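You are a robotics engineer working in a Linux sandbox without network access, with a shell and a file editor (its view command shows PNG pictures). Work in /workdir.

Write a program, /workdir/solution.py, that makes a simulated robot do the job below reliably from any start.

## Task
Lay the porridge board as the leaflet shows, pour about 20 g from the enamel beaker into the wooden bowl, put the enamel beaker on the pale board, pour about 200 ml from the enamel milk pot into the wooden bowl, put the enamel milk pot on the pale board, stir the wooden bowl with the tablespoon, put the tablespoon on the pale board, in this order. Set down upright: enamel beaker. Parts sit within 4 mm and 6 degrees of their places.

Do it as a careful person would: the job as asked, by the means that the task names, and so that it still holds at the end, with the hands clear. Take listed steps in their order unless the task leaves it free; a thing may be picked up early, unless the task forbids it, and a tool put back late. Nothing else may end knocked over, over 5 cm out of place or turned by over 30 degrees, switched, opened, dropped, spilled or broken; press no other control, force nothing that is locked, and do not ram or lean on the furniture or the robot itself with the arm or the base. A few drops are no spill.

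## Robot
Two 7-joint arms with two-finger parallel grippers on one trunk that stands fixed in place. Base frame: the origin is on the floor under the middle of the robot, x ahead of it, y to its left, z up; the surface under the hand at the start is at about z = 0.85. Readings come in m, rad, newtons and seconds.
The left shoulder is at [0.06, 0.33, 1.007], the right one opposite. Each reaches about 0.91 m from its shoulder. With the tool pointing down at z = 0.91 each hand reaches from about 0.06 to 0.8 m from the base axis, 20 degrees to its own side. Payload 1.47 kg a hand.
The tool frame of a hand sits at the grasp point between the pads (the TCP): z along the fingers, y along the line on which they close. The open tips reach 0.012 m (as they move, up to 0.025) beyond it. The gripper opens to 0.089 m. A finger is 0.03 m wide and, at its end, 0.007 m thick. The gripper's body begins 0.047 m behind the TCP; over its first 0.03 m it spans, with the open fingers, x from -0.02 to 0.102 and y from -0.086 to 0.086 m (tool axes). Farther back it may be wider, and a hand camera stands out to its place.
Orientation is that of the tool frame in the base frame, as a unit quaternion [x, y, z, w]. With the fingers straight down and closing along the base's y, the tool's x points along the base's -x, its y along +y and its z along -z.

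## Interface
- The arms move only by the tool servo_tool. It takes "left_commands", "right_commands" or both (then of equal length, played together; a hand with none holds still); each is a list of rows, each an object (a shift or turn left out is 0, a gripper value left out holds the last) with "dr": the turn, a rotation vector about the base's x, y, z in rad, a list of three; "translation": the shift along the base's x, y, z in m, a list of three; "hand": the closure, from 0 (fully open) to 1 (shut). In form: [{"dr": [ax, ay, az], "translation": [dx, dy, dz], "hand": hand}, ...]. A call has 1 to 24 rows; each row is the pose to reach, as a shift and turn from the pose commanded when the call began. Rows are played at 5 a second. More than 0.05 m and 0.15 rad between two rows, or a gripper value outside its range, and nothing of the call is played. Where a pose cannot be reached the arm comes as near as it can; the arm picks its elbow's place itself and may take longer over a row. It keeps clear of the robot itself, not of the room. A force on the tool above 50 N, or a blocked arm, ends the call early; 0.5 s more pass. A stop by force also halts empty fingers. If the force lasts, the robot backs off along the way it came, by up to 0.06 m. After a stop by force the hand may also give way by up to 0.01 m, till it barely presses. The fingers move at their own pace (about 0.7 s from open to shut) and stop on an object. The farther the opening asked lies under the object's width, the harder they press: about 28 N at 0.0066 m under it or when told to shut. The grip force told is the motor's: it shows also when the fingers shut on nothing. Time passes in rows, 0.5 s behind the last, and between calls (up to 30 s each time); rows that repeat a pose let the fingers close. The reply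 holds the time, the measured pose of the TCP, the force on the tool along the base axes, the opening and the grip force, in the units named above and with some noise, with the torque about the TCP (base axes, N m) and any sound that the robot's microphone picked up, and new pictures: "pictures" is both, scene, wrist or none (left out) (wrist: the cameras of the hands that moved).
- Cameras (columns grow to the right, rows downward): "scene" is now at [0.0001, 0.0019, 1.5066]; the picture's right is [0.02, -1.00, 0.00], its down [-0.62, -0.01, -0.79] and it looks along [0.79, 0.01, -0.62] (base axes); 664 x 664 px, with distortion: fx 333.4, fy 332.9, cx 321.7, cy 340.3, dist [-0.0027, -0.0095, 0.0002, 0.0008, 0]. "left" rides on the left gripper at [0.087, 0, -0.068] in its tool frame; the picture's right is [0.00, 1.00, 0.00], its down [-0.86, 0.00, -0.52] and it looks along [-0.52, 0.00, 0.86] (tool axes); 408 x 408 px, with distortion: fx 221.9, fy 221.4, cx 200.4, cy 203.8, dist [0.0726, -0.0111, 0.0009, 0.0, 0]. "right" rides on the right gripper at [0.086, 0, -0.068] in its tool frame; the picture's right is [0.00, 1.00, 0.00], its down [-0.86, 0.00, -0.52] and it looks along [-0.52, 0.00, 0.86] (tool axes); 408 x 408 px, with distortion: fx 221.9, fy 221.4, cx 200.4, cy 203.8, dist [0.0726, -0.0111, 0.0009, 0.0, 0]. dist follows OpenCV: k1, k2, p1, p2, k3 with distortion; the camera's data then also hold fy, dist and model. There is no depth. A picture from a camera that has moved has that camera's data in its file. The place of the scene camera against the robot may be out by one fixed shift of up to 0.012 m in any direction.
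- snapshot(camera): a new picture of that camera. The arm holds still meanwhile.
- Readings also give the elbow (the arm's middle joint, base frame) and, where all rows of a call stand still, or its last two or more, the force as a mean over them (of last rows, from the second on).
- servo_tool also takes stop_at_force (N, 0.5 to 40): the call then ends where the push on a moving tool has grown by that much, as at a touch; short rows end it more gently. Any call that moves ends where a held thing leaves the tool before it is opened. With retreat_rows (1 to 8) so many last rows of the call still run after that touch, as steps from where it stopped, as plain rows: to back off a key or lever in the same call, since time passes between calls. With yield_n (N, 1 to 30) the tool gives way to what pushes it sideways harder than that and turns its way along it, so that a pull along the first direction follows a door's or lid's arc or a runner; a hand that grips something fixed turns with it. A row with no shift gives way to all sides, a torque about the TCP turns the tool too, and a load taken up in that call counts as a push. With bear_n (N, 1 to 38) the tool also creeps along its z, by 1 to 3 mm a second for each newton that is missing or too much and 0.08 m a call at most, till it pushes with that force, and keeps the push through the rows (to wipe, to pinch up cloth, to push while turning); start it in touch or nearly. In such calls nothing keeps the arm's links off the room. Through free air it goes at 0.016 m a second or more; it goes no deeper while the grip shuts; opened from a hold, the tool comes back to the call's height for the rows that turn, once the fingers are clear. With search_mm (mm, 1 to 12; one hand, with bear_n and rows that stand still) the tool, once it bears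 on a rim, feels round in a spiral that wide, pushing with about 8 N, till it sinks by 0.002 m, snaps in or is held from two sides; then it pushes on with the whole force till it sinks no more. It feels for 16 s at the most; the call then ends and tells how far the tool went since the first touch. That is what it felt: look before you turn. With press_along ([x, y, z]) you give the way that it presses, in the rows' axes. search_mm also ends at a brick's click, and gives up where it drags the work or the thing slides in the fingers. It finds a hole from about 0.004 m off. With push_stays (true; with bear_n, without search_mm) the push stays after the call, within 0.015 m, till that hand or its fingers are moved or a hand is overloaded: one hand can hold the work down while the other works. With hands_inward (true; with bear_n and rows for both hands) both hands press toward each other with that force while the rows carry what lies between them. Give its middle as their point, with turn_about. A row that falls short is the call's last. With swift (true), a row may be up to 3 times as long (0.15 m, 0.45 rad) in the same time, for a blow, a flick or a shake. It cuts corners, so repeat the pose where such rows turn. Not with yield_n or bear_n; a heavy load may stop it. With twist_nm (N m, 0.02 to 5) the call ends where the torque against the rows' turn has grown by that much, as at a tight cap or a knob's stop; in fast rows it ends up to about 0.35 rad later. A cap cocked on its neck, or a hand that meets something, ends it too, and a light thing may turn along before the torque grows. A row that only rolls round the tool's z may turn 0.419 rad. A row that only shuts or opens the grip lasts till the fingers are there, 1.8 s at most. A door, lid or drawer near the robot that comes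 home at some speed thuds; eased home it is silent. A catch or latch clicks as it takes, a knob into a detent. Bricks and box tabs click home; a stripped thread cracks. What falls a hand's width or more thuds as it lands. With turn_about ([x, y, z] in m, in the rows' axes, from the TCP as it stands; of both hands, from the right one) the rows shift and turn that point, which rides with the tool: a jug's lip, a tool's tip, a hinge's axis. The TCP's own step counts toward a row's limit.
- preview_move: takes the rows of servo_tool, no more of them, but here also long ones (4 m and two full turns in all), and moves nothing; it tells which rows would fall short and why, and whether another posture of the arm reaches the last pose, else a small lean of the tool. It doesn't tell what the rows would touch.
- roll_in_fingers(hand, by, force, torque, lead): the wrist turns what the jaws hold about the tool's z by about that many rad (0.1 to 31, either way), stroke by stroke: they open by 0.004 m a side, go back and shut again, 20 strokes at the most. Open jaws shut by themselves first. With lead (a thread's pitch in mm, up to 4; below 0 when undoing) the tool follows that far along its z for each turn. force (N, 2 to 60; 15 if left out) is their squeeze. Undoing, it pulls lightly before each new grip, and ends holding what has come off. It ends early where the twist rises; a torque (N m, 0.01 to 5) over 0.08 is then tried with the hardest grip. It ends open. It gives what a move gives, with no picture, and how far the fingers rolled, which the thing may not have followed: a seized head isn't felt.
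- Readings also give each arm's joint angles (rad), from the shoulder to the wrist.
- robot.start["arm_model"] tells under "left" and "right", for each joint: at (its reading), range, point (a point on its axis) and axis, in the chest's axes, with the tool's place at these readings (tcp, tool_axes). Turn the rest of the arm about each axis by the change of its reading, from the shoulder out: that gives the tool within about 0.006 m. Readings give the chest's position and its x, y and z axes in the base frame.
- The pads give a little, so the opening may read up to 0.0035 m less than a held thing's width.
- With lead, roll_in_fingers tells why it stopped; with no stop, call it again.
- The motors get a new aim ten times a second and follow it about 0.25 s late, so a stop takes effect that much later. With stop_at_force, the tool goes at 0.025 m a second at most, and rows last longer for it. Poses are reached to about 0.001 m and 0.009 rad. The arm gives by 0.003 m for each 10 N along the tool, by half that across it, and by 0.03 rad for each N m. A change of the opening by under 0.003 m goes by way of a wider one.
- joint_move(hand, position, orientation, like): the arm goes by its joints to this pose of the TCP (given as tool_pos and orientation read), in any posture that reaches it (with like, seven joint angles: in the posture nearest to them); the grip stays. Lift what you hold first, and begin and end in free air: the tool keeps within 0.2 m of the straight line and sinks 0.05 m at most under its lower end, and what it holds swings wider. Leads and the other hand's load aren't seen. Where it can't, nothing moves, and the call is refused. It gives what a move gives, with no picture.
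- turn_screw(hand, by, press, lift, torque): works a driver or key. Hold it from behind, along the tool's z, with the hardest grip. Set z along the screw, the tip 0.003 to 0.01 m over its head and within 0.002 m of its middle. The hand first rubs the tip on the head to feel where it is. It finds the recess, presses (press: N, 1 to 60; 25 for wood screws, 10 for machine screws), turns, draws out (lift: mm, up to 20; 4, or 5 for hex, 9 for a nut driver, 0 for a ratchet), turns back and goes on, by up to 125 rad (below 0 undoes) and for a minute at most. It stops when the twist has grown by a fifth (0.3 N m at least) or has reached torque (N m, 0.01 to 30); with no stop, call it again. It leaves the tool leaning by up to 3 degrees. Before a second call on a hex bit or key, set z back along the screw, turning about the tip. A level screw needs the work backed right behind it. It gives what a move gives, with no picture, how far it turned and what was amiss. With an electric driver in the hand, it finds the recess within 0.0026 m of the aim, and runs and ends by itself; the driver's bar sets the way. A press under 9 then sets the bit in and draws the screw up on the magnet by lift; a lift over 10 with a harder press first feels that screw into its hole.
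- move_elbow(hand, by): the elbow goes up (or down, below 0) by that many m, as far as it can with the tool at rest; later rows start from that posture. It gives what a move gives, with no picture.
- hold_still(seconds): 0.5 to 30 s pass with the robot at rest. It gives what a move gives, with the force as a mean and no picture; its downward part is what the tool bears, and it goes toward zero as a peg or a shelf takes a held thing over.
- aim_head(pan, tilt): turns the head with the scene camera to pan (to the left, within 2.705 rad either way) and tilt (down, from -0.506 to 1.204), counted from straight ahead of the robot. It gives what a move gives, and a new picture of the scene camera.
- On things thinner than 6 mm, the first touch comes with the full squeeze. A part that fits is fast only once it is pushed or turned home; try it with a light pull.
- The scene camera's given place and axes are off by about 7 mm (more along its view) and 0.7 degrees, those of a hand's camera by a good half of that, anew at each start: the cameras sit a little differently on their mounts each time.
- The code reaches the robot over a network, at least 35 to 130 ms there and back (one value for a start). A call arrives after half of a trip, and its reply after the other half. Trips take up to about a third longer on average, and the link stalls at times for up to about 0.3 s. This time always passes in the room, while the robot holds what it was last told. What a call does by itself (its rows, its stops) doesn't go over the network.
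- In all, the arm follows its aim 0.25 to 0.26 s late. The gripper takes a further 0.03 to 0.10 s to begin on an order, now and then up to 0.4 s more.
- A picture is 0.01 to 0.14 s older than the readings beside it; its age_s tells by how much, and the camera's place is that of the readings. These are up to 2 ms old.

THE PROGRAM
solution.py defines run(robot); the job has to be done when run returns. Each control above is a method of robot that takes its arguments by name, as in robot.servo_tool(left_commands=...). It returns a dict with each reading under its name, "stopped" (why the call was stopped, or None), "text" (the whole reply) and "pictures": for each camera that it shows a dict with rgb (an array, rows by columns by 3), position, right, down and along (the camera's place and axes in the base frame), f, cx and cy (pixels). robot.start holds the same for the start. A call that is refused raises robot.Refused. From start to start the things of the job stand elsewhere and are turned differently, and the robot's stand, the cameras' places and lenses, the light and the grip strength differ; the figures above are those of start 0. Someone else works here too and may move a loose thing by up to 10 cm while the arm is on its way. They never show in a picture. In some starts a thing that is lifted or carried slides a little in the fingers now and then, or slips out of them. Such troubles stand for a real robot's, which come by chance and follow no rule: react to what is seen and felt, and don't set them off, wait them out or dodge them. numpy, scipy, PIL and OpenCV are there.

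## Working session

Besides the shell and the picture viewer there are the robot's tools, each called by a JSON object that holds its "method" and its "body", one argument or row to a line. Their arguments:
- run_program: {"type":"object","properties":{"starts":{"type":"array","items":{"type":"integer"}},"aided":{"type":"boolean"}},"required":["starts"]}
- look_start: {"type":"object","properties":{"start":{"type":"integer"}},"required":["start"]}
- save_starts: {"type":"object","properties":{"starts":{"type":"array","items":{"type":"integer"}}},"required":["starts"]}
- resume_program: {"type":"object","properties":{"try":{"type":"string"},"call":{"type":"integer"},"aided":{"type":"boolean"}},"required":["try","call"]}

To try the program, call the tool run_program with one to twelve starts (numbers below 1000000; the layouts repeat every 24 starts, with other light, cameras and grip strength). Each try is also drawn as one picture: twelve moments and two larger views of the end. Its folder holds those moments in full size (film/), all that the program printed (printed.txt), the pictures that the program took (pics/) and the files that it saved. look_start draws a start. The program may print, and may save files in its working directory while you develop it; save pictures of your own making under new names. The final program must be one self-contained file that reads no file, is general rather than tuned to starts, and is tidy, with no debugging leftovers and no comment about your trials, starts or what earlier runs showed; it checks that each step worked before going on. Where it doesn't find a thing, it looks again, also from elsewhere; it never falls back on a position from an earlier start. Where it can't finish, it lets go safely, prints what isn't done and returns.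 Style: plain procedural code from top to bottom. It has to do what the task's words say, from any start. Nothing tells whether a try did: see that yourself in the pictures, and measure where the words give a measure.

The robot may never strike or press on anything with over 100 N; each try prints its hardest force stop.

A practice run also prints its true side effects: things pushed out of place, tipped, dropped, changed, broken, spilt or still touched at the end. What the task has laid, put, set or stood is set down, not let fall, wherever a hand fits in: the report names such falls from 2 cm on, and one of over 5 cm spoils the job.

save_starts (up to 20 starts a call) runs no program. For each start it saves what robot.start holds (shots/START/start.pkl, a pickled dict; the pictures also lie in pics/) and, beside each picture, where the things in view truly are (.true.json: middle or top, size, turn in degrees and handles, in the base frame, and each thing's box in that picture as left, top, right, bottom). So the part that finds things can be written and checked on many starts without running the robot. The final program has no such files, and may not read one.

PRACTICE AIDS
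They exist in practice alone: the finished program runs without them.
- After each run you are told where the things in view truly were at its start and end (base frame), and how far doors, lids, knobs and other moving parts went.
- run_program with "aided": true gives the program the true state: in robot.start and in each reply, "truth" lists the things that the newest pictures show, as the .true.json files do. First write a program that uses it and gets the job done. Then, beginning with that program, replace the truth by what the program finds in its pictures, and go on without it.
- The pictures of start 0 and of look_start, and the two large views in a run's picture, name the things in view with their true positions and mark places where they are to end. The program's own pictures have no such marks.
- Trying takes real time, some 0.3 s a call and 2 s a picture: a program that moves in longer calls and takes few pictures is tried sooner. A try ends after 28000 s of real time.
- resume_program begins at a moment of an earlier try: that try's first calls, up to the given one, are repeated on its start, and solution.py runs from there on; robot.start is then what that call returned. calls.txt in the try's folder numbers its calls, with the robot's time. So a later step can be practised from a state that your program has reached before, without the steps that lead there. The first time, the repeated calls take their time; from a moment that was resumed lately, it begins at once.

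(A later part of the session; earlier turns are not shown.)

```bash
cd /workdir && cat dev/p3_plan.py dev/p4_see.py
```

```text
# ---------------------------------------------------------------- room to move


def block(pose, low, high):
    """A box between two corners in the frame of pose, as its inverse middle pose and half sizes."""
    low, high = np.array(low), np.array(high)
    return np.linalg.inv(pose @ shift((low + high) / 2)), (high - low) / 2


def note_surroundings():
    """Keep clear of the tray, the stores, the leaflet, the hot plate and the trivet round the pale board."""
    origin = shift(*things[PALE][:2, 3], TABLE)
    state["surroundings"] = [
        block(origin, (-0.24, 0.18, 0), (0.3, 0.6, 0.065)),
        block(origin, (0.17, -0.2, 0), (0.6, 0.8, 0.6)),
        block(origin @ shift(0.03, 0, 0) @ turn(0, 0.25, 0), (0, -0.61, 0), (0.3, -0.17, 0.3)),
        block(origin, (0.09, -1.1, 0), (0.5, -0.6, 0.1)),
        block(origin, (-0.23, -1.1, 0), (-0.01, -0.67, 0.022)),
    ]


def beyond(excess):
    """Distance from a box, given by how much each coordinate exceeds its half size."""
    return np.linalg.norm(np.maximum(excess, 0), axis=-1) + np.minimum(excess.max(-1), 0)


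def gap_to_block(points, inverse, half):
    return beyond(np.abs(points @ inverse[:3, :3].T + inverse[:3, 3]) - half)


def gap_to_thing(points, name):
    pose = things[name]
    if name in SLAB:
        length, width, height, _ = SLAB[name]
        return gap_to_block(points, *block(pose, (-length / 2, -width / 2, 0), (length / 2, width / 2, height)))
    if name == SPOON:
        return gap_to_block(points, *block(pose, (-0.1, -0.018, 0), (0.1, 0.018, 0.018)))
    local = (points - pose[:3, 3]) @ pose[:3, :3]
    section = np.stack([np.hypot(local[..., 0], local[..., 1]), local[..., 2]], -1)
    wall = np.array(WALL[name])
    if name == BOWL:
        gaps = []
        for a, b in zip(np.r_[[[0, 0]], wall[:-1]], wall):
            along = np.clip((section - a) @ (b - a) / ((b - a) @ (b - a)), 0, 1)
            gaps.append(np.linalg.norm(section - a - along[..., None] * (b - a), axis=-1))
        return np.min(gaps, 0) - 0.002
    radius, height = wall.max(0)
    gap = beyond(np.abs(section - (0, height / 2)) - (radius, height / 2))
    if name == POT:
        gap = np.minimum(gap, gap_to_block(points, *block(pose, (0.05, -0.005, 0.035), (0.095, 0.005, 0.095))))
    return gap


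def gap_to_tall(points, without):
    gaps = [np.ones(points.shape[:-1])] + [gap_to_block(points, *box) for box in state["surroundings"]]
    gaps += [gap_to_thing(points, name) for name in things if name != without and name not in SLAB]
    return np.min(gaps, 0)


def gap_to_flat(points):
    return np.min([points[..., 2] - TABLE] + [gap_to_thing(points, name) for name in SLAB if name in things], 0)


def tip_reach(width):
    """How far the finger tips stand beyond the TCP at this opening."""
    return np.sqrt(0.055 ** 2 - (width / 2 - 0.009) ** 2) - 0.03


def gripper_balls(width):
    """Balls (x, y, z, radius) in the tool frame that cover the fingers, the body and the camera."""
    finger = [(0.0115, 0.0035, 0.0035, 0.0035), (0.01, 0.005, 0.018, 0.005), (0.008, 0.008, 0.034, 0.008),
              (0.003, 0.016, 0.048, 0.014), (0.003, 0.026, 0.061, 0.017)]
    balls = [(front * x, side * (width / 2 + y), tip_reach(width) - back, radius)
             for x, y, back, radius in finger for side in (-1, 1) for front in (-1, 1)]
    for side in (-1, 1):
        balls += [(0, side * 0.045, -0.08, 0.024), (0, side * 0.018, -0.068, 0.022), (0, side * 0.02, -0.115, 0.044)]
    balls += [(0, 0, -0.16, 0.048), (0, 0, -0.21, 0.05), (0, 0, -0.26, 0.055)]
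    return np.array(balls + [(0.085, 0, -0.066, 0.026), (0.066, 0, -0.105, 0.018)])


def skin(name):
    """Points on a thing's surface, in its own frame."""
    if name == SPOON:
        return np.array([(x, y, 0.008) for x, y in ((-0.1, 0), (-0.05, 0), (0, 0), (0.065, 0.02), (0.065, -0.02), (0.1, 0))])
    radii, heights = np.transpose(WALL[name])
    levels = np.linspace(0, heights[-1], 3)
    points = [ring(np.interp(z, heights, radii), z, 8 if name in JARS else 14) for z in levels]
    if name == POT:
        points.append([(0.075, 0, 0.04), (0.095, 0, 0.065), (0.075, 0, 0.092)])
    return np.concatenate(points)


def clearance(poses, width, name, grips, held):
    """Room round the gripper and its load (grips: its pose in the tool, at the poses marked held) at each pose."""
    balls = gripper_balls(width)
    points = moved(poses, balls[:, :3])
    room = (gap_to_tall(points, name) - balls[:, 3]).min(2)
    floor = (gap_to_flat(points) - balls[:, 3] * np.where(balls[:, 3] > 0.02, 1.15, 1)).min((1, 2))
    if held.any():
        load = moved(poses[:, held] @ grips[:, None], skin(name))
        room[:, held] = np.minimum(room[:, held], gap_to_tall(load, name).min(2) + 0.004)
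    return np.where(floor[:, None] < -0.0005, -1.0, room)


def crowding(room):
    """Cost of the tight spots along each way."""
    lack = np.maximum(0.025 - room, 0)
    return 70 * lack.max(1) + 150 * lack.mean(1)


def stretch(hand, poses):
    """Least distance from the shoulder to the wrist that each pose calls for."""
    model = state["arms"][hand]
    shoulder = moved(state["chest"], [model["point"][0]])[0]
    local = ((shoulder - poses[..., :3, 3])[..., None, :] @ poses[..., :3, :3])[..., 0, :]
    return np.hypot(np.hypot(local[..., 0], local[..., 1]) - 0.076, local[..., 2] + 0.247)


def choose(hand, ways, costs, width, name=None, grips=None, held=(), travel=(), least=0.004):
    """Index and cost of the best of the ways that the arm can follow with room to spare, or None.

    held lists the waypoints that are approached with the thing in the fingers, travel those that are
    approached with more room to spare.
    """
    joints = read(hand, "joint angles")
    ways, costs = np.asarray(ways), np.array(costs, float)
    grips = np.broadcast_to(np.eye(4) if grips is None else grips, (len(ways), 4, 4))
    reach = stretch(hand, ways).max(1)
    costs += 30 * np.maximum(reach - 0.6, 0)
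    order = np.argsort(costs)
    order = order[reach[order] < 0.641]
    low, high = np.transpose(state["arms"][hand]["range"])
    begin = chain(hand, joints[None])[0]
    mast_and_other_arm = (((-0.1, 0.0), 0.04), ((0.06, -0.33 * SIDE[hand]), 0.1))
    for first in range(0, min(len(order), 4000), 800):
        group = order[first:first + 800]
        room = clearance(ways[group], width, name, grips[group], np.isin(np.arange(ways.shape[1]), held))
        ranked = np.argsort(costs[group] + crowding(room))
        group = group[ranked[room[ranked].min(1) > least]]
        for batch in np.array_split(group, 1 + len(group) // 100)[:3]:
            if not len(batch):
                continue
            poses, legs = between(np.concatenate([np.tile(begin, (len(batch), 1, 1, 1)), ways[batch]], 1), 0.03, 0.15)
            trail, misses, places = follow(hand, joints, poses)
            room = clearance(poses, width, name, grips[batch], np.isin(legs, held)) - 0.012 * np.isin(legs, travel)
            forearm = np.stack([places[:, :, 3] * part + places[:, :, 5] * (1 - part) for part in (0, 0.33, 0.67, 1)], 2)
            arm_room = np.minimum(gap_to_tall(forearm, None), forearm[..., 2] - TABLE).min((1, 2)) - 0.065
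            own_room = np.min([np.linalg.norm(forearm[..., :2] - axis, axis=-1) - radius
                               for axis, radius in mast_and_other_arm], (0, 2, 3))
            margin = np.minimum(trail - low, high - trail).min((1, 2))
            motion = np.linalg.norm(np.diff(trail, axis=1), axis=2)
            total = (costs[batch] + crowding(room) + 3 * np.maximum(0.4 - margin, 0)
                     + 0.1 * motion.sum(1) + 3 * np.maximum(motion.max(1, initial=0) - 0.3, 0)
                     + 8 * np.maximum(0.12 - arm_room, 0) + 25 * np.maximum(0.14 - own_room, 0))
            good = (misses.max(1) < 0.0015) & (room.min(1) > least) & (arm_room > 0.02) & (margin > 0.07)
            for best in np.flatnonzero(good)[np.argsort(total[good])][::1 + good.sum() // 8]:
                if can_follow(hand, poses[best]):
                    debug("chose", hand, name, "cost %.2f room %.3f arm %.3f margin %.2f jerk %.2f reach %.3f own %.2f of %d" % (total[best], room[best].min(), arm_room[best], margin[best], motion[best].max(initial=0), reach[batch[best]], own_room[best], good.sum()))
                    return batch[best], total[best]
    debug("no way", hand, name, len(ways), len(order))
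    return None


def rest(hand):
    """Raise the hand, draw it back, and put the arm into its resting posture."""
    if np.abs(read(hand, "joint angles") - RESTING).max() < 0.15:
        return
    goal, pose = chain(hand, RESTING[None])[0][0], tool(hand)
    if pose[0, 3] > 0.45 or pose[2, 3] < 1.08:
        ways, costs = [], []
        level = pointing(bearing(hand, pose[:3, 3]), 0.5)
        for rise in (0.1, 0.03):
            for x, aside, part in np.reshape(np.meshgrid((0.42, 0.5), (0.0, 0.3, 0.7), (0.0, 0.4, 1.0)), (3, -1)).T:
                back = turn(part * turn_between(pose, level)) @ pose
                back[:3, 3] = (min(pose[0, 3], x), (1 - aside) * pose[1, 3] + aside * goal[1, 3], max(pose[2, 3], 1.1))
                ways.append([shift(np.clip(1.05 - pose[2, 3], 0, rise) * UP) @ pose, back])
                costs.append(5 * x + 0.5 * part - 3 * rise)
        best = choose(hand, ways, costs, float(read(hand, "width")), least=-0.005)
        move(hand, ways[best[0]] if best else [shift(max(1.1 - pose[2, 3], 0) * UP) @ pose])
    try:
        call("joint_move", hand=hand, position=goal[:3, 3].tolist(),
             orientation=Rotation.from_matrix(goal[:3, :3]).as_quat().tolist(), like=RESTING.tolist())
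    except state["robot"].Refused as refusal:
        debug("refused", refusal)
        move(hand, [goal])


# ---------------------------------------------------------------- how things look

# Range of log(red / green), log(green / blue) and log brightness of each colour, counted from the table's.
COLOURS = {
    "brown": ((0.23, 0.12, -1.4), (0.36, 0.28, -0.45)),
    "pale": ((0.055, 0.13, -0.7), (0.13, 0.22, 0.5)),
    "orange": ((0.33, 0.3, -2.5), (0.95, 0.95, -0.2)),
    "red": ((0.6, -0.35, -2.0), (2.5, 0.05, 0.1)),
    "ochre": ((0.22, 0.35, -0.85), (0.36, 0.62, 0.3)),
    "filling": ((0.2, -0.25, -2.2), (1.8, 0.45, -0.45)),
    "cream": ((0.03, 0.05, -1.0), (0.2, 0.15, 1.0)),
    "white": ((-0.02, -0.02, -0.45), (0.05, 0.07, 1.0)),
    "black": ((-0.2, -0.2, -4.0), (0.25, 0.15, -1.0)),
}
SOFT = np.array([0.04, 0.04, 0.2])
LAYERS = [*COLOURS, "light", "least light", "warmth", "least warmth", "busy"]
DIRECTIONS = 6
CAMERA_DOUBT = (0.008, 0.008, 0.012, 0.015, 0.015, 0.015)
# Borders that run round a thing: radius, height, whether on its top (else on its wall), and whether it gets
# lighter (1) or darker (-1) outward or upward there, or either (0).
JAR_SEAMS = ((0.0225, 0.052, True, 0), (0.0226, 0.0432, False, 1), (0.024, 0.0325, False, -1), (0.024, 0.013, False, 1))
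SEAMS = {
    BEAKER: ((0.0283, 0.0845, True, 1), (0.0255, 0.084, True, -1)),
    POT: ((0.055, 0.0985, True, 1),),
    RASPBERRY: JAR_SEAMS,
    HAZELNUT: JAR_SEAMS,
}
# The spoon's handle from its end to its neck, as (x, half width, height).
HANDLE = ((-0.099, 0.002, 0.004), (-0.094, 0.008, 0.004), (-0.082, 0.01, 0.004), (-0.05, 0.0068, 0.009),
          (-0.02, 0.004, 0.015), (0.01, 0.003, 0.0185), (0.028, 0.003, 0.015))


def slab_ring(name, z):
    length, width, _, radius = SLAB[name]
    points = ring(radius, z, 32) @ turn(0, 0, np.pi / 32)[:3, :3]
    return points + np.sign(points) * (length / 2 - radius, width / 2 - radius, 0)


def shapes_of(name):
    """Convex shapes whose silhouettes show as edges; the main one first."""
    if name == BOARD:
        discs = [ring(0.017, 0.0005, 24) + RECESS[jar] for jar in JARS]
        return [np.r_[slab_ring(name, 0), slab_ring(name, SLAB[name][2])], *discs]
    if name == PALE:
        return [slab_ring(name, SLAB[name][2])]
    if name == SPOON:
        handle = [(x, side * y, z) for x, y, z in HANDLE for side in (-1, 1)]
        return [ring(1, 1, 24) * (0.034, 0.02, 0.014) + (0.065, 0, 0), np.array(handle)]
    return [np.concatenate([ring(*level) for level in WALL[name]])]


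def patch(colour, weight, tops=(), sides=()):
    """Points of one colour and their normals: level points, and rings (radius, height) on a wall."""
    walls = [ring(radius, z, 16) for radius, z in sides]
    normals = [np.tile(UP * np.sign(top[0, 2] - 1e-4), (len(top), 1)) for top in tops] + [ring(1, 0, 16)] * len(walls)
    return colour, weight, np.concatenate([*tops, *walls]), np.concatenate(normals)


def patches_of(name):
    """The thing's coloured patches; the one that sets it off from its surroundings first."""
    if name in SLAB:
        length, width, height, _ = SLAB[name]
        border = np.array([(x * (length / 2 - 0.01), y * (width / 2 - 0.01), height) for x in np.linspace(-1, 1, 9)
                           for y in np.linspace(-1, 1, 5) if max(abs(x), abs(y)) == 1])
        if name == PALE:
            return [patch("pale", 1.5, [border, border * (0.5, 0.4, 1)])]
        discs = [patch(colour, 0.5, [ring(0.009, 0, 6) + RECESS[jar]]) for jar, colour in zip(JARS, ("red", "ochre"))]
        return [patch("brown", 1.5, [border]), *discs]
    if name == BOWL:
        return [patch("orange", 2, [ring(0.071, 0.061, 20)], [(0.07, 0.04), (-0.068, 0.046)])]
    if name == POT:
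        return [patch("black", 1.5, [ring(0.05, 0.094, 20)]), patch("red", 0.5, sides=[(0.051, 0.03), (0.051, 0.07)])]
    if name == BEAKER:
        return [patch("white", 0.5, sides=[(0.024, 0.03), (0.026, 0.065)])]
    if name in JARS:
        return [patch("red" if name == RASPBERRY else "ochre", 1.5, [ring(0.017, 0.052, 10), ring(0.008, 0.052, 3)],
                      [(0.0225, 0.047)]),
                patch("cream", 1, sides=[(0.024, 0.0175), (0.024, 0.028)]),
                patch("filling", 0.5, [ring(0.014, 0, 6)], [(0.024, 0.007)])]
    return []


def streaks_of(name):
    """Lines with less light or warmth than what lies on both sides: their points, and the steps to the sides."""
    if name == BEAKER:
        return [("warmth", 2, ring(0.0265, 0.0845, 20), ring(0.005, 0, 20))]
    if name == SPOON:
        x, half, z = np.transpose(HANDLE)
        along = np.linspace(-0.09, 0.02, 12)
        spine, across = np.c_[along, 0 * along, np.interp(along, x, z)], np.outer(np.interp(along, x, half) + 0.01, (0, 1, 0))
        hollow = ring(1, 1, 10) * (0.024, 0.012, 0.012) + (0.065, 0, 0)
        return [("light", 0.7, spine, across), ("light", 0.7, hollow, np.tile((0, 0.04, 0), (10, 1)))]
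    return []


SHAPES = {name: shapes_of(name) for name in NAMES}
PATCHES = {name: patches_of(name) for name in NAMES}
STREAKS = {name: streaks_of(name) for name in NAMES}


# ---------------------------------------------------------------- pictures


def take_picture(camera):
    raw = state["robot"].snapshot(camera=camera)["pictures"][camera]
    return develop(raw, camera)
< truncated lines 294-302 >
...(cv2.remap(raw["rgb"].astype(np.float32), *lookup, cv2.INTER_CUBIC), (0, 0), 0.7)
    inside = cv2.erode(cv2.remap(np.ones(size[::-1], np.uint8), *lookup, cv2.INTER_NEAREST), np.ones((7, 7)),
                       borderValue=0)
    pose = shift(raw["position"])
    pose[:3, :3] = Rotation.from_matrix(np.c_[raw["right"], raw["down"], raw["along"]]).as_matrix()

    logs = np.log(np.maximum(rgb, 0) + 8)
    tones = cv2.transform(logs, np.array([[1, -1, 0], [0, 1, -1], [1 / 3, 1 / 3, 1 / 3]]))
    samples = tones[::4, ::4].reshape(-1, 3)
    samples = samples[samples[:, 2] >= min(np.log(60), np.median(samples[:, 2]))]
    grey = np.zeros(3)
    for spread in (0.12, 0.08, 0.05, 0.05):
        weights = np.exp(-0.5 * ((samples[:, :2] - grey[:2]) ** 2).sum(1) / spread ** 2) + 1e-9
        grey = weights @ samples / weights.sum()
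    tones = ((tones - grey) / SOFT).astype(np.float32)
    layers = []
    for low, high in COLOURS.values():
        excess = tones - np.clip(tones, np.float32(low / SOFT), np.float32(high / SOFT))
        layers.append(np.exp(-0.5 * cv2.transform(excess * excess, np.ones((1, 3)))))
    across, down = cv2.Sobel(logs, -1, 1, 0, scale=1 / 8), cv2.Sobel(logs, -1, 0, 1, scale=1 / 8)
    xx, xy, yy = (cv2.transform(a * b, np.ones((1, 3)) / 3) for a, b in ((across, across), (across, down), (down, down)))
    for layer in ((logs[..., 0] - 2) / 3.6, (logs[..., 0] - logs[..., 2] + 0.4) / 0.9):
        layers += [layer, cv2.erode(layer, np.ones((3, 3)))]
    layers.append(np.sqrt(xx + yy) / 0.05 - 0.3)
    for angle in np.arange(DIRECTIONS) * np.pi / DIRECTIONS:
        c, s = float(np.cos(2 * angle)), float(np.sin(2 * angle))
        strength = np.sqrt(np.maximum((xx - yy) * c + 2 * xy * s - 0.3 * (xx + yy), 0))
        layers.append(cv2.GaussianBlur(cv2.dilate(np.minimum(strength / 0.05, 1), np.ones((2, 2))), (0, 0), 0.8))
    return {"camera": camera, "pose": pose, "matrix": matrix, "rgb": rgb, "inside": inside,
            "grain": np.dstack([xx - yy, 2 * xy]) / (xx + yy + 0.001)[..., None],
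            "layers": np.array([np.uint8(255 * np.clip(layer, 0, 1)) for layer in layers]),
            "arms": [part for hand in HANDS for part in arm_parts(hand, hand != camera)]}


def nudge(change):
    return shift(change[:3]) @ turn(change[3:])


def eye(picture, error=None):
    """Pose of the picture's camera, with its mounting error put right."""
    return picture["pose"] @ nudge(state["errors"][picture["camera"]] if error is None else error)


def lens(picture, error=None):
    return picture["matrix"] @ np.linalg.inv(eye(picture, error))[:3]


def pixels(view, points):
    seen = points @ view[:, :3].T + view[:, 3]
    return seen[..., :2] / np.maximum(seen[..., 2:], 0.01)


def outline(view, shape, gap, most=400):
    """Points on a convex shape's silhouette, evenly spaced in the picture, and their outward normals there."""
    flat = pixels(view, shape)
    first = cv2.convexHull(flat.astype(np.float32), returnPoints=False).ravel()
    second = np.append(first[1:], first[0])
    sides = flat[second] - flat[first]
    lengths = np.hypot(*sides.T) + 1e-9
    ends = np.cumsum(lengths)
    way = np.linspace(0, ends[-1], int(np.clip(ends[-1] / gap, 4, most)), endpoint=False)
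    side = np.searchsorted(ends, way, "right")
    rest = ((ends[side] - way) / lengths[side])[:, None]
    return shape[first[side]] * rest + shape[second[side]] * (1 - rest), (sides / lengths[:, None])[side, ::-1] * (1, -1)


def faces(view, points, normals):
    """Which of the points on a surface with these normals face the camera."""
    sight = np.linalg.solve(view[:, :3], -view[:, 3]) - points
    return (sight * normals).sum(1) > 0.2 * np.linalg.norm(sight, axis=1)


def seams(view, name, count):
    """For each seam, its points that face the camera, their normals in the picture, and its change of light."""
    found = []
    for radius, z, on_top, change in SEAMS.get(name, ()):
        points, outward = ring(radius, z, count), ring(1, 0, count)
        facing, across = (UP, outward) if on_top else (outward, UP)
        shown = faces(view, points, facing)
        spots = pixels(view, points)
        normals = (pixels(view, points + 1e-4 * np.cross(UP, outward)) - spots)[:, ::-1] * (1, -1)
        normals *= np.sign(((pixels(view, points + 1e-4 * across) - spots) * normals).sum(1, keepdims=True))
        if shown.sum() >= 3:
            found.append((points[shown], (normals / (np.linalg.norm(normals, axis=1, keepdims=True) + 1e-9))[shown], change))
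    return found


def contours(view, name):
    """Points on a thing's silhouettes and seams, their normals in the picture, and their changes of light."""
    traces = [(*outline(view, shape, 4, 400 if name in SLAB else 80), 0) for shape in SHAPES[name]] + seams(view, name, 48)
    points, normals = (np.concatenate([trace[k] for trace in traces]) for k in (0, 1))
    return points, normals, np.concatenate([np.full(len(trace[0]), trace[2]) for trace in traces])


def grain_at(picture, spots):
    """Direction of the edges at n x m spots, as vectors of twice the angle whose length tells their strength."""
    spots = np.float32(spots)
    return cv2.remap(picture["grain"], spots[..., 0], spots[..., 1], cv2.INTER_LINEAR)


def paint_out(mask, view, points):
    if (points @ view[2, :3] + view[2, 3]).max() > 0.03:
        hull = cv2.convexHull(np.int32(np.clip(pixels(view, points), -4000, 4000)))
        cv2.fillConvexPoly(mask, hull, 0)
        cv2.polylines(mask, [hull], True, 0, 5)


def open_view(picture, name, pose=None):
    """Mask of the pixels in which neither an arm nor another thing hides the named thing at this pose."""
    mask, view, place = picture["inside"].copy(), lens(picture), eye(picture)[:3, 3]
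    for part in picture["arms"]:
        paint_out(mask, view, part)
    for each, its_pose in things.items():
        if each != name and each not in SLAB:
            shapes = [moved(its_pose, shape) for shape in SHAPES[each]]
            nearer = pose is None or name in SLAB or (
                np.linalg.norm(shapes[0].mean(0) - place) < np.linalg.norm(middle(name, pose) - place))
            for shape in shapes if nearer else ():
                paint_out(mask, view, shape)
        elif name == SPOON and each in SLAB:
            edge = moved(its_pose, slab_ring(each, 0.004))
            for side in zip(edge, np.roll(edge, 1, 0)):
                paint_out(mask, view, np.r_[side, np.add(side, 0.012 * UP)])
    return mask


def arm_parts(hand, whole):
    """Convex parts of an arm as it stands: those that its own camera sees, or all of them."""
    def section(x, near, far, z):
        return [(front * x, y, z) for front in (-1, 1) for y in (near, far)]

    tip, half = tip_reach(read(hand, "width")), read(hand, "width") / 2
    pad = section(0.015, half, half + 0.007, tip) + section(0.016, half, half + 0.015, tip - 0.04)
    link = section(0.018, half, half + 0.033, tip - 0.04) + section(0.019, 0.005, 0.07, -0.075)
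    parts = [np.array(part) * (1, side, 1) for part in (pad, link) for side in (-1, 1)]
    parts.append(section(0.046, -0.07, 0.07, -0.083) + section(0.04, -0.07, 0.07, -0.095))
    if not whole:
        return [moved(tool(hand), part) for part in parts]
    parts.append(np.r_[ring(0.06, -0.08, 8), ring(0.065, -0.3, 8)])
    parts.append(np.r_[ring(0.03, -0.045, 6), ring(0.03, -0.11, 6)] + (0.08, 0, 0))
    joints = chain(hand, read(hand, "joint angles")[None])[1][0]
    ball = np.r_[ring(0.055, -0.055, 6), ring(0.08, 0, 6), ring(0.055, 0.055, 6)]
    return [moved(tool(hand), part) for part in parts] + [np.r_[ball + joints[k], ball + joints[k + 2]] for k in (1, 3)]


def middle(name, pose):
    return pose[:3, 3] + pose[:3, 2] * (WALL[name][-1][1] / 2 if name in WALL else 0.008)


def gather(image, spots):
    """Flat indices of an image's pixels; pixels beyond it go to its border."""
    spots = np.clip(np.rint(spots).astype(int), 0, np.array(image.shape[:-3:-1]) - 1)
    return spots[..., 1] * image.shape[-1] + spots[..., 0]


def likeness(name, pose, picture, mask, slides=np.zeros((1, 3))):
    """How much the picture looks like the thing at pose, slid by each of slides, and the share of it in view."""
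    view, centre = lens(picture), middle(name, pose)
    zoom = picture["matrix"][0, 0] / np.linalg.norm(eye(picture)[:3, 3] - pose[:3, 3])
    offsets = (pixels(view, centre + slides) - pixels(view, centre))[:, None]
    view = view @ pose

    def sample(layer, spots):
        index = gather(mask, spots + offsets)
        layer = LAYERS.index(layer) if isinstance(layer, str) else layer
        return picture["layers"].ravel()[index + layer * mask.size] / np.float32(255), mask.ravel()[index]

    signs = []
    traces = [(*outline(view, shape, 3, 28), 0) for shape in SHAPES[name]] + seams(view, name, 20)
    margin = max(3.0, (0.008 if name in WALL else 0.014) * zoom)
    for number, (points, normals, change) in enumerate(traces):
        spots = pixels(view, points)
        direction = np.rint(np.arctan2(normals[:, 1], normals[:, 0]) / np.pi * DIRECTIONS).astype(int) % DIRECTIONS
        match, free = sample(len(LAYERS) + direction, spots)
        if change and name in JARS:
            match = np.clip(25 * change * (sample("light", spots + 1.3 * normals)[0] - sample("light", spots - 1.3 * normals)[0]), 0, 1)
        signs.append((match, free, 1.0 if number == 0 or name == SPOON else 0.3))
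        if name == SPOON or (number == 0 and name != BEAKER):
            match, free = sample("busy" if name == SPOON else PATCHES[name][0][0], spots + margin * normals)
            signs.append((1 - match, free, 1.0))
    for colour, weight, points, facing in PATCHES[name]:
        shown = faces(view, points, facing)
        if shown.sum() >= 3:
            signs.append((*sample(colour, pixels(view, points[shown])), weight))
    for layer, weight, points, across in STREAKS[name]:
        spots = pixels(view, points)
        steps = pixels(view, points + across) - spots
        steps *= np.maximum(1, 2.5 / (np.linalg.norm(steps, axis=1, keepdims=True) + 1e-6))
        sides = np.minimum(sample(layer, spots + steps)[0], sample(layer, spots - steps)[0])
        least, free = sample("least " + layer, spots)
        signs.append((np.clip((sides - least) * 40 - 0.35, 0, 1), free, weight))
    debug_signs(signs)
    weights = sum(weight for _, _, weight in signs)
    total = sum(weight * np.log(0.04 + 0.96 * np.where(free, match, 0.4).mean(1)) for match, free, weight in signs)
    return np.exp(total / weights), sum(weight * free.mean(1) for _, free, weight in signs) / weights


def edges_near(picture, mask, spots, normals, changes, reach):
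    """The strongest edge of the right kind across each spot, whether there is one, and whether the spot is in view."""
    steps = np.arange(-int(2 * reach) - 2, int(2 * reach) + 3) / 2
    profile = 0
    for aside in (-1.2, 0, 1.2):
        line = np.float32((spots + aside * normals[:, ::-1] * (-1, 1))[:, None] + normals[:, None] * steps[:, None])
        profile = profile + cv2.remap(picture["rgb"], line[..., 0], line[..., 1], cv2.INTER_CUBIC) / 3
    rise, steps = profile[:, 2:] - profile[:, :-2], steps[1:-1]
    slope = np.linalg.norm(rise, axis=2) * (rise.sum(2) * changes[:, None] >= 0)
    free = mask.ravel()[gather(mask, spots[:, None] + normals[:, None] * steps[1:-1, None])] > 0
    peaks = (slope[:, 1:-1] >= slope[:, :-2]) & (slope[:, 1:-1] >= slope[:, 2:]) & (slope[:, 1:-1] > 4) & free
    best = np.argmax(peaks * slope[:, 1:-1] * np.exp(-0.5 * (steps[1:-1] / reach) ** 2), 1) + 1
    before, top, after = (slope[np.arange(len(best)), best + k] for k in (-1, 0, 1))
    distance = steps[best] + 0.25 * (before - after) / np.minimum(before - 2 * top + after, -1e-6)
    shown = free[:, free.shape[1] // 2]
    return spots + normals * distance[:, None], shown & peaks.any(1), shown


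def fit(poses, pictures, freedom, reaches=(0.004, 0.003, 0.002), cameras=(), pivots=()):
    """Poses (a dict by name) that lay the things' outlines on the pictures' edges; mends the named cameras too.

    freedom gives how far each pose may plausibly change along and about the axes of its pivot (the thing's
    middle unless given), and reaches how far each round looks for edges. Also returns the share of the
    outlines in view that lies on an edge.
    """
    names = list(poses)
    scale = np.concatenate([freedom[name] for name in names] + [CAMERA_DOUBT] * len(cameras))
    values = np.concatenate([np.zeros(6 * len(names))] + [state["errors"][camera] for camera in cameras])
    pivots = {name: shift(middle(name, np.eye(4))) for name in names} | dict(pivots)

    def placed(name, change):
        return poses[name] @ pivots[name] @ nudge(change) @ np.linalg.inv(pivots[name])

    def view_of(picture, name, own):
        return lens(picture, own[6:] if len(own) > 6 else None) @ placed(name, own[:6])

    sights = []
    for picture in pictures:
        for number, name in enumerate(names):
            blocks = [number] + [len(names) + k for k, camera in enumerate(cameras) if camera == picture["camera"]]
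            sights.append((picture, name, open_view(picture, name, poses[name]), (6 * np.c_[blocks] + range(6)).ravel()))
    for reach in reaches:
        gaps, slopes, in_view = [np.zeros(0)], [np.zeros((0, len(values)))], 0
        for picture, name, mask, columns in sights:
            view = view_of(picture, name, values[columns])
            depth = view[2] @ np.append(middle(name, np.eye(4)), 1)
            if depth < 0.03:
                continue
            points, normals, changes = contours(view, name)
            spots, zoom = pixels(view, points), picture["matrix"][0, 0] / depth
            found, good, free = edges_near(picture, mask, spots, normals, changes, np.clip(reach * zoom, 1.5, 10 if cameras else 25))
            in_view += free.sum()
            across = normals[good] / np.hypot(0.9, 0.0006 * zoom)
            slope = np.zeros((good.sum(), len(values)))
            for column, change in zip(columns, np.diag(1e-3 * scale[columns])):
                changed = pixels(view_of(picture, name, values[columns] + change), points[good])
                slope[:, column] = 1e3 * ((changed - spots[good]) * across).sum(1)
            gaps.append(((spots - found)[good] * across).sum(1))
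            slopes.append(slope)
        gaps, slopes, step = np.concatenate(gaps), np.concatenate(slopes), np.zeros(len(values))
        for _ in range(12):
            weighted = slopes.T / (1 + ((gaps + slopes @ step) / max(0.4, 100 * reach)) ** 2)
            step = -np.linalg.solve(weighted @ slopes + np.eye(len(values)), weighted @ gaps + values / scale)
        values = values + step * scale
    state["errors"].update(zip(cameras, values.reshape(-1, 6)[len(names):]))
    agreed = (np.abs(gaps + slopes @ step) < 0.8).sum() / max(in_view, 25)
    return {name: placed(name, change) for name, change in zip(names, values.reshape(-1, 6))}, agreed
```

```bash
cd /workdir && cat dev/p5_find.py dev/p6_look.py
```

```text
# ---------------------------------------------------------------- finding things


def support(name, points):
    """Height of the surface on which the thing would stand at each of the points."""
    heights = np.full(len(points), TABLE)
    for slab in SLAB:
        if slab in things and name not in SLAB:
            local = moved(np.linalg.inv(things[slab]), points)[:, :2]
            heights[(np.abs(local) < np.array(SLAB[slab][:2]) / 2).all(1)] = TABLE + SLAB[slab][2]
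            if slab == BOARD and name in RECESS:
                heights[np.linalg.norm(local - RECESS[name][:2], axis=1) < 0.008] = TABLE + RECESS[name][2]
    return heights


def lying_jar(x, y, z, yaw):
    """Pose of a jar that lies with its middle over a point and its lid toward yaw."""
    return standing(x, y, z + 0.024, yaw) @ turn(0, np.pi / 2, 0) @ shift(0, 0, -0.026)


def stances(name):
    """The ways in which a thing may lie on a surface, with its middle over the origin."""
    if name in (BOARD, PALE, SPOON):
        return [turn(0, 0, yaw) for yaw in degrees(range(0, 180 if name == PALE else 360, 10))]
    return [np.eye(4)] + [lying_jar(0, 0, 0, yaw) for yaw in degrees(range(0, 360, 30)) if name in JARS]


def freedom(name):
    """How far a first guess at a resting thing's pose may be out, along and about its own axes."""
    if name in JARS:
        return 0.01, 0.01, 0.006, 0.15, 0.15, 1e-6
    return 0.02, 0.02, 1e-6, 1e-6, 1e-6, 1e-6 if name in WALL else 0.1


def hunt(name, picture, mask, area):
    """The few poses within an area (two corners) at which the picture looks most like the thing."""
    step = 0.012 if name in SLAB else 0.006 if name in (BOWL, POT) else 0.004
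    (x0, y0), (x1, y1) = area
    grid = np.mgrid[x0:x1:step, y0:y1:step, 0:1].reshape(3, -1).T
    grid[:, 2] = support(name, grid)
    view, distance = lens(picture), np.linalg.norm(grid - eye(picture)[:3, 3], axis=1).min()
    centres = grid + middle(name, np.eye(4))
    spots, size = pixels(view, centres), mask.shape[0]
    hopeful = (centres @ view[2, :3] + view[2, 3] > 0.04) & (np.abs(spots - size / 2) < 0.55 * size).all(1)
    radius = WALL[name][-1][0] + 0.006 if name in WALL else 0.08 if name in SLAB else 0.015
    width = int(min(2 * radius * picture["matrix"][0, 0] / distance, 120)) + 1
    telling = picture["layers"][LAYERS.index("busy" if STREAKS[name] else PATCHES[name][0][0])]
    hopeful &= cv2.dilate(telling * mask, np.ones((width, width))).ravel()[gather(mask, spots)] > 120
    for box in state["surroundings"]:
        hopeful &= gap_to_block(grid + 0.01 * UP, *box) > 0.005
    grid = grid[hopeful]
    tiles = np.floor(grid[:, :2] / np.clip(0.17 * distance, 0.024, 0.12)) @ (1000, 1)
    found = []
    for tile in np.unique(tiles):
        places = grid[tiles == tile]
        centre = places.mean(0)
        for stance in stances(name):
            scores, shares = likeness(name, shift(centre) @ stance, picture, mask, places - centre)
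            best = np.argmax(scores * (shares > 0.35))
            found.append((scores[best] * (shares[best] > 0.35), shift(places[best]) @ stance))
    poses = []
    for _, pose in sorted(found, key=lambda entry: -entry[0])[:60]:
        if all(apart(pose, kept) > 0.025 or np.linalg.norm(turn_between(pose, kept)) > 1 for kept in poses):
            poses.append(pose)
    return poses[:3]


def rating(name, pose, pictures, masks, slides=np.zeros((1, 3))):
    """Likeness over all pictures that show the place, for each slide."""
    total, weight = 0.0, 0.0
    for picture, mask in zip(pictures, masks):
        if (lens(picture) @ np.append(middle(name, pose), 1))[2] > 0.03:
            scores, shares = likeness(name, pose, picture, mask, slides)
            total, weight = total + scores * shares ** 2, weight + shares ** 2
    return (total + 0.3 * 0.02) / (weight + 0.02) * np.ones(len(slides))


def polish(name, pose, pictures, masks, free):
    """The pose near this one that the pictures are most like, and how like it they are."""
    axes = [axis for axis in (3, 4, 5) if free[axis] > 0.05]
    slides = np.mgrid[-2:3, -2:3, 0:1].reshape(3, -1).T * (0.005 if name in SLAB else 0.003)
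    for scale in (1.0, 0.6, 0.3):
        pivot = shift(middle(name, np.eye(4)))
        angles = np.eye(6)[axes] * scale * (0.22 if name in JARS else 0.07)
        tries = [pose] + [pose @ pivot @ nudge(change) @ np.linalg.inv(pivot) for change in np.r_[angles, -angles]]
        scores = np.array([rating(name, each, pictures, masks, slides * scale) for each in tries])
        which, slide = np.unravel_index(np.argmax(scores), scores.shape)
        pose = shift(slides[slide] * scale) @ tries[which]
    return pose, scores.max()


def with_handle(pose, pictures):
    """The pot's pose, turned to where its red handle shows."""
    handle = np.array([(0.07, 0, 0.087), (0.078, 0, 0.085), (0.085, 0, 0.079), (0.09, 0, 0.066), (0.085, 0, 0.05)])
    yaws = degrees(range(0, 360, 3))
    points = moved(np.array([pose @ turn(0, 0, yaw) for yaw in yaws]), handle)
    votes = np.zeros(len(yaws))
    for picture in pictures:
        mask, view = open_view(picture, POT, pose), lens(picture)
        paint_out(mask, view, moved(pose, SHAPES[POT][0]))
        index = gather(mask, pixels(view, points))
        red = picture["layers"][LAYERS.index("red")].ravel()[index] / 255
        votes += np.where(mask.ravel()[index], red, 0.35).mean(1)
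    votes = sum(np.roll(votes, k) * (3 - abs(k)) for k in range(-2, 3))
    return pose @ turn(0, 0, yaws[np.argmax(votes)])


def upright(name, pose):
    """The pose set straight on the surface under it."""
    centre = middle(name, pose)
    return standing(*centre[:2], support(name, centre[None])[0], yaw_of(pose))


def may_lean(name, pose):
    """Whether a jar is on an edge of one of the boards or of a recess."""
    centre = middle(name, pose)
    recesses = moved(things[BOARD], [RECESS[jar] for jar in JARS])
    return (np.ptp(support(name, centre + ring(0.03, 0, 12))) > 0
            or np.linalg.norm((recesses - centre)[:, :2], axis=1).min() < 0.05)


def sharpen_lying(name, pose, pictures, masks):
    """A lying jar's pose fitted to the pictures' edges: level, unless it is on an edge and they show otherwise."""
    poses, score = fit({name: polish(name, pose, pictures, masks, freedom(name))[0]}, pictures, {name: freedom(name)})
    centre = middle(name, poses[name])
    level = lying_jar(*centre[:2], support(name, centre[None])[0], np.arctan2(*poses[name][1::-1, 2]))
    levels, agreed = fit({name: level}, pictures, {name: (1e-6, 0.01, 0.01, 0.15, 1e-6, 1e-6)}, (0.006, 0.004, 0.003, 0.002))
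    debug("   lying", middle(name, poses[name]), round(score, 2), middle(name, levels[name]), round(agreed, 2))
    return poses[name] if may_lean(name, level) and score > agreed + 0.1 else levels[name]


def sharpen(name, pose, pictures, masks):
    """A resting thing's pose fitted to the pictures' edges; a jar may also lie or lean."""
    if name in JARS and tilt_of(pose) > 0.7:
        return sharpen_lying(name, pose, pictures, masks)
    level, free = pose, freedom(BOWL if name in JARS else name)
    for _ in range(2):
        level = polish(name, upright(name, level), pictures, masks, free)[0]
    poses, agreed = fit({name: level}, pictures, {name: free})
    level = poses[name]
    if name in JARS and may_lean(name, level):
        top = shift(WALL[name][-1][1] * UP)
        starts = [pose] + [shift(0.003 * UP) @ level @ top @ turn(lean) @ np.linalg.inv(top) for lean in ring(0.25, 0, 6)]
        poses, score = max((fit({name: start}, pictures, {name: freedom(name)}) for start in starts), key=lambda each: each[1])
        debug("   lean", round(np.degrees(tilt_of(poses[name])), 1), round(score, 2), round(agreed, 2))
        if tilt_of(poses[name]) > np.radians(7) and score > agreed + 0.1:
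            return poses[name]
    return with_handle(level, pictures) if name == POT else level


def stands_out(name, pose, pictures, masks):
    """Whether this is no flat look-alike: the pot's red wall or a jar's label shows, if it is in view at all.

    Near the disc of its own colour in the recess, a jar counts only with its label in view.
    """
    if name not in (POT, *JARS):
        return True
    colour, _, points, facing = PATCHES[name][1]
    matches = []
    for picture, mask in zip(pictures, masks):
        view = lens(picture) @ pose
        index = gather(mask, pixels(view, points[faces(view, points, facing)]))
        matches += list(picture["layers"][LAYERS.index(colour)].ravel()[index[mask.ravel()[index] > 0]] / 255)
    debug("   wall", name, len(matches), np.round(np.mean(matches or [0]), 2)) if len(matches) < 5 or np.mean(matches) < 0.3 else None
    if len(matches) >= 3:
        return np.mean(matches) > 0.1
    return name == POT or apart(pose, things[BOARD] @ shift(RECESS[name])) > 0.06


def find(name, pictures, area=None, guess=None, scouts=None, least=LIKE_ENOUGH):
    """Pose of a thing that the pictures show, at a guessed pose or anywhere in an area; else None.

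    The area is searched in the scouts, or else in all of the pictures.
    """
    masks = [open_view(picture, name) for picture in pictures]
    guesses = [] if guess is None else [guess]
    for picture in (scouts or pictures) if area else ():
        mask = open_view(picture, name)
        guesses += [polish(name, pose, [picture], [mask], freedom(name))[0] for pose in hunt(name, picture, mask, area)]
    guesses.sort(key=lambda pose: -rating(name, pose, pictures, masks)[0])
    best, best_score = None, least
    for pose in guesses[:3]:
        pose = sharpen(name, pose, pictures, masks)
        score = rating(name, pose, pictures, masks)[0]
        debug("   rated", name, round(score, 2), middle(name, pose), round(np.degrees(yaw_of(pose))), round(np.degrees(tilt_of(pose))))
        if score > max(best_score, LIKE_LYING * (tilt_of(pose) > 0.7)) and stands_out(name, pose, pictures, masks):
            best, best_score = pose, score
    return best


# ---------------------------------------------------------------- looking round


def bearing(hand, point):
    """Direction from the hand's shoulder to a point."""
    return np.arctan2(point[1] - 0.33 * SIDE[hand], point[0] - 0.06)


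def around(point, reach):
    return np.asarray(point[:2]) - reach, np.asarray(point[:2]) + reach


def look(hand, point, distance=0.25, yaw=None, lean=30, name=None):
    """Picture of a point from the hand's camera, as nearly from the asked side as the arm can manage.

    With a name, views in which other things would hide that thing are avoided.
    """
    yaw = bearing(hand, point) if yaw is None else yaw
    ways, costs = [], []
    for aside in (0, 20, -20, 40, -40, 70, -70):
        for more in (0, 10, -10, 20, -20, 30):
            pose = pointing(yaw + np.radians(aside), np.radians(lean + more))
            sight = pose[:3, :3] @ (-0.36, 0, 0.93)
            pose[:3, 3] = point - pose[:3, :3] @ CAMERA - distance * sight
            hidden = name and gap_to_tall(point - np.outer(np.arange(0.02, distance, 0.01), sight), name).min() < 0.01
            ways.append([pose])
            costs.append(abs(aside) / 30 + abs(more) / 20 + 2 * bool(hidden))
    for _ in range(2):
        best = choose(hand, ways, costs, OPEN, least=0.008)
        if best and move(hand, ways[best[0]], width=OPEN):
            return take_picture(hand)
        rest(hand)
    return None


def sweep(hand):
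    """Points from whose views the hand's camera covers its half of the worktop."""
    return [np.array([x, y * SIDE[hand], TABLE]) for x, y in ((0.66, 0.11), (0.66, 0.34), (0.46, 0.34))]


def search(name, hand=None):
    """Find a thing with the hands' cameras, where it was last and then all over; return the picture of it."""
    last = middle(name, things[name]) if name in things else None
    views = [(each, point, 0.33, None) for each in HANDS for point in sweep(each) + [np.array([0.4, 0.1 * SIDE[each], TABLE])]]
    if last is not None:
        hand = hand or ("left" if last[1] > -0.05 else "right")
        views.sort(key=lambda view: np.linalg.norm(view[1] - last))
        views = [(hand, last, 0.25, None), (hand, last, 0.33, bearing(hand, last) - 0.8 * SIDE[hand])] + views
    for hand, point, distance, yaw in views:
        rest(other(hand))
        picture = look(hand, point, distance, yaw, 52 if name in (POT, *JARS) else 30, name)
        if picture is None:
            continue
        pose = find(name, [picture], guess=things[name], least=SURE[name]) if name in things else None
        pose = find(name, [picture], around(point, 0.2)) if pose is None else pose
        if pose is not None:
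            things[name] = pose
            return picture
    raise Trouble(f"the {name} is nowhere to be seen")


def locate(name, hand=None):
    """Find a thing and measure its pose from three sides; return the pictures."""
    for _ in range(3):
        pictures = [search(name, hand)]
        hand, point = pictures[0]["camera"], middle(name, things[name])
        for aside in (-0.7, 0.6):
            yaw = bearing(hand, point) + aside * SIDE[hand]
            pictures.append(look(hand, point, 0.22 if name in JARS else 0.25, yaw, 62 if name in (POT, *JARS) else 45, name))
        pictures = [picture for picture in pictures if picture]
        pose = find(name, pictures, guess=things[name])
        if pose is not None:
            things[name] = pose
            if not missing(name, pictures[-1], 0.55):
                break
    debug("located", name, versus(name))
    return pictures


def find_boards():
    """Find both boards with the head's camera, turning the head if need be."""
    for pan, tilt in ((0.0, 0.8), (0.3, 0.6), (-0.3, 0.6), (0.0, 1.0)):
        call("aim_head", pan=pan, tilt=tilt)
        overview = take_picture("scene")
        poses = {name: find(name, [overview], WORKTOP) for name in SLAB}
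        if all(pose is not None for pose in poses.values()):
            things.update(poses)
            return overview
    raise Trouble("the two boards are not to be seen")


def survey():
    """Learn how the cameras sit on their mounts, from many views of the boards, and where everything is."""
    for _ in range(3):
        for hand in HANDS:
            rest(hand)
        things.clear()
        state["surroundings"] = []
        overview = find_boards()
        note_surroundings()
        pictures = []
        for hand in HANDS:
            for yaw, lean, distance in ((-1.8, 40, 0.27), (-0.9, 25, 0.3), (0.0, 45, 0.33)):
                pictures.append(look(hand, things[BOARD][:3, 3], distance, yaw * SIDE[hand], lean))
            pictures += [look(hand, point, 0.3) for point in sweep(hand)]
            rest(hand)
        pictures = [picture for picture in pictures if picture]
        if calibrate(overview, pictures):
            break
    else:
        raise Trouble("the cameras do not agree on where the boards are")
    note_surroundings()
    for name in NAMES[2:]:
        pose = find(name, [overview] + pictures, WORKTOP, scouts=[overview], least=SURE[name])
        pose = find(name, pictures, WORKTOP) if pose is None else pose
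        if pose is not None:
            things[name] = pose
    calibrate(overview, pictures)
    for name in NAMES:
        if name not in things:
            search(name)


def calibrate(overview, pictures):
    """Place the boards by the hands' pictures and fit the cameras' mounts to them; tell whether all pictures agree."""
    seen = things[BOARD][:3, 3]
    for name in SLAB:
        masks = [open_view(picture, name) for picture in pictures]
        for step in (0.008, 0.004):
            slides = np.mgrid[-8:9, -8:9, 0:1].reshape(3, -1).T * step
            things[name] = shift(slides[np.argmax(rating(name, things[name], pictures, masks, slides))]) @ things[name]
        things[name] = polish(name, things[name], pictures, masks, freedom(name))[0]
    state["errors"]["scene"][:3] += (things[BOARD][:3, 3] - seen) @ overview["pose"][:3, :3]
    boards, agreed = fit({name: things[name] for name in SLAB}, [overview] + pictures, {name: freedom(name) for name in SLAB},
                         (0.016, 0.012, 0.008, 0.006, 0.004, 0.003, 0.003), (*HANDS, "scene"))
    things.update(boards)
    debug("calibrated", round(agreed, 2), *[np.round(1000 * v) for v in state["errors"].values()])
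    return agreed > 0.74 and not any(missing(BOARD, picture, 0.55) for picture in [overview] + pictures)


def missing(name, picture, least=0.45):
    """Whether the picture has a free view of the thing's place and does not show the thing there."""
    if (lens(picture) @ np.append(middle(name, things[name]), 1))[2] < 0.03:
        return False
    score, share = likeness(name, things[name], picture, open_view(picture, name, things[name]))
    debug("   there?", name, picture["camera"], "%.2f %.2f" % (score[0], share[0])) if score[0] < least + 0.15 and share[0] > 0.5 else None
    return share[0] > (0.4 if name in SLAB else 0.6) and score[0] < least * (0.5 + 0.5 * share[0])


def keep_track():
    """Check in the head's picture that everything is where it was; follow what has been moved, and name it."""
    overview, before = take_picture("scene"), dict(things)
    for name in NAMES:
        if name != state["held"] and missing(name, overview, LIKE_STILL[name]):
            pose = find(name, [overview], around(middle(name, things[name]), 0.13), least=SURE[name])
            debug("moved:", name, None if pose is None else middle(name, pose), versus(name))
            if pose is not None and apart(pose, things[name]) > 0.006:
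                things[name] = pose
            if state["held"] is None:
                rest(locate(name)[0]["camera"])
    return [name for name in NAMES if apart(before[name], things[name]) > 0.006]
```

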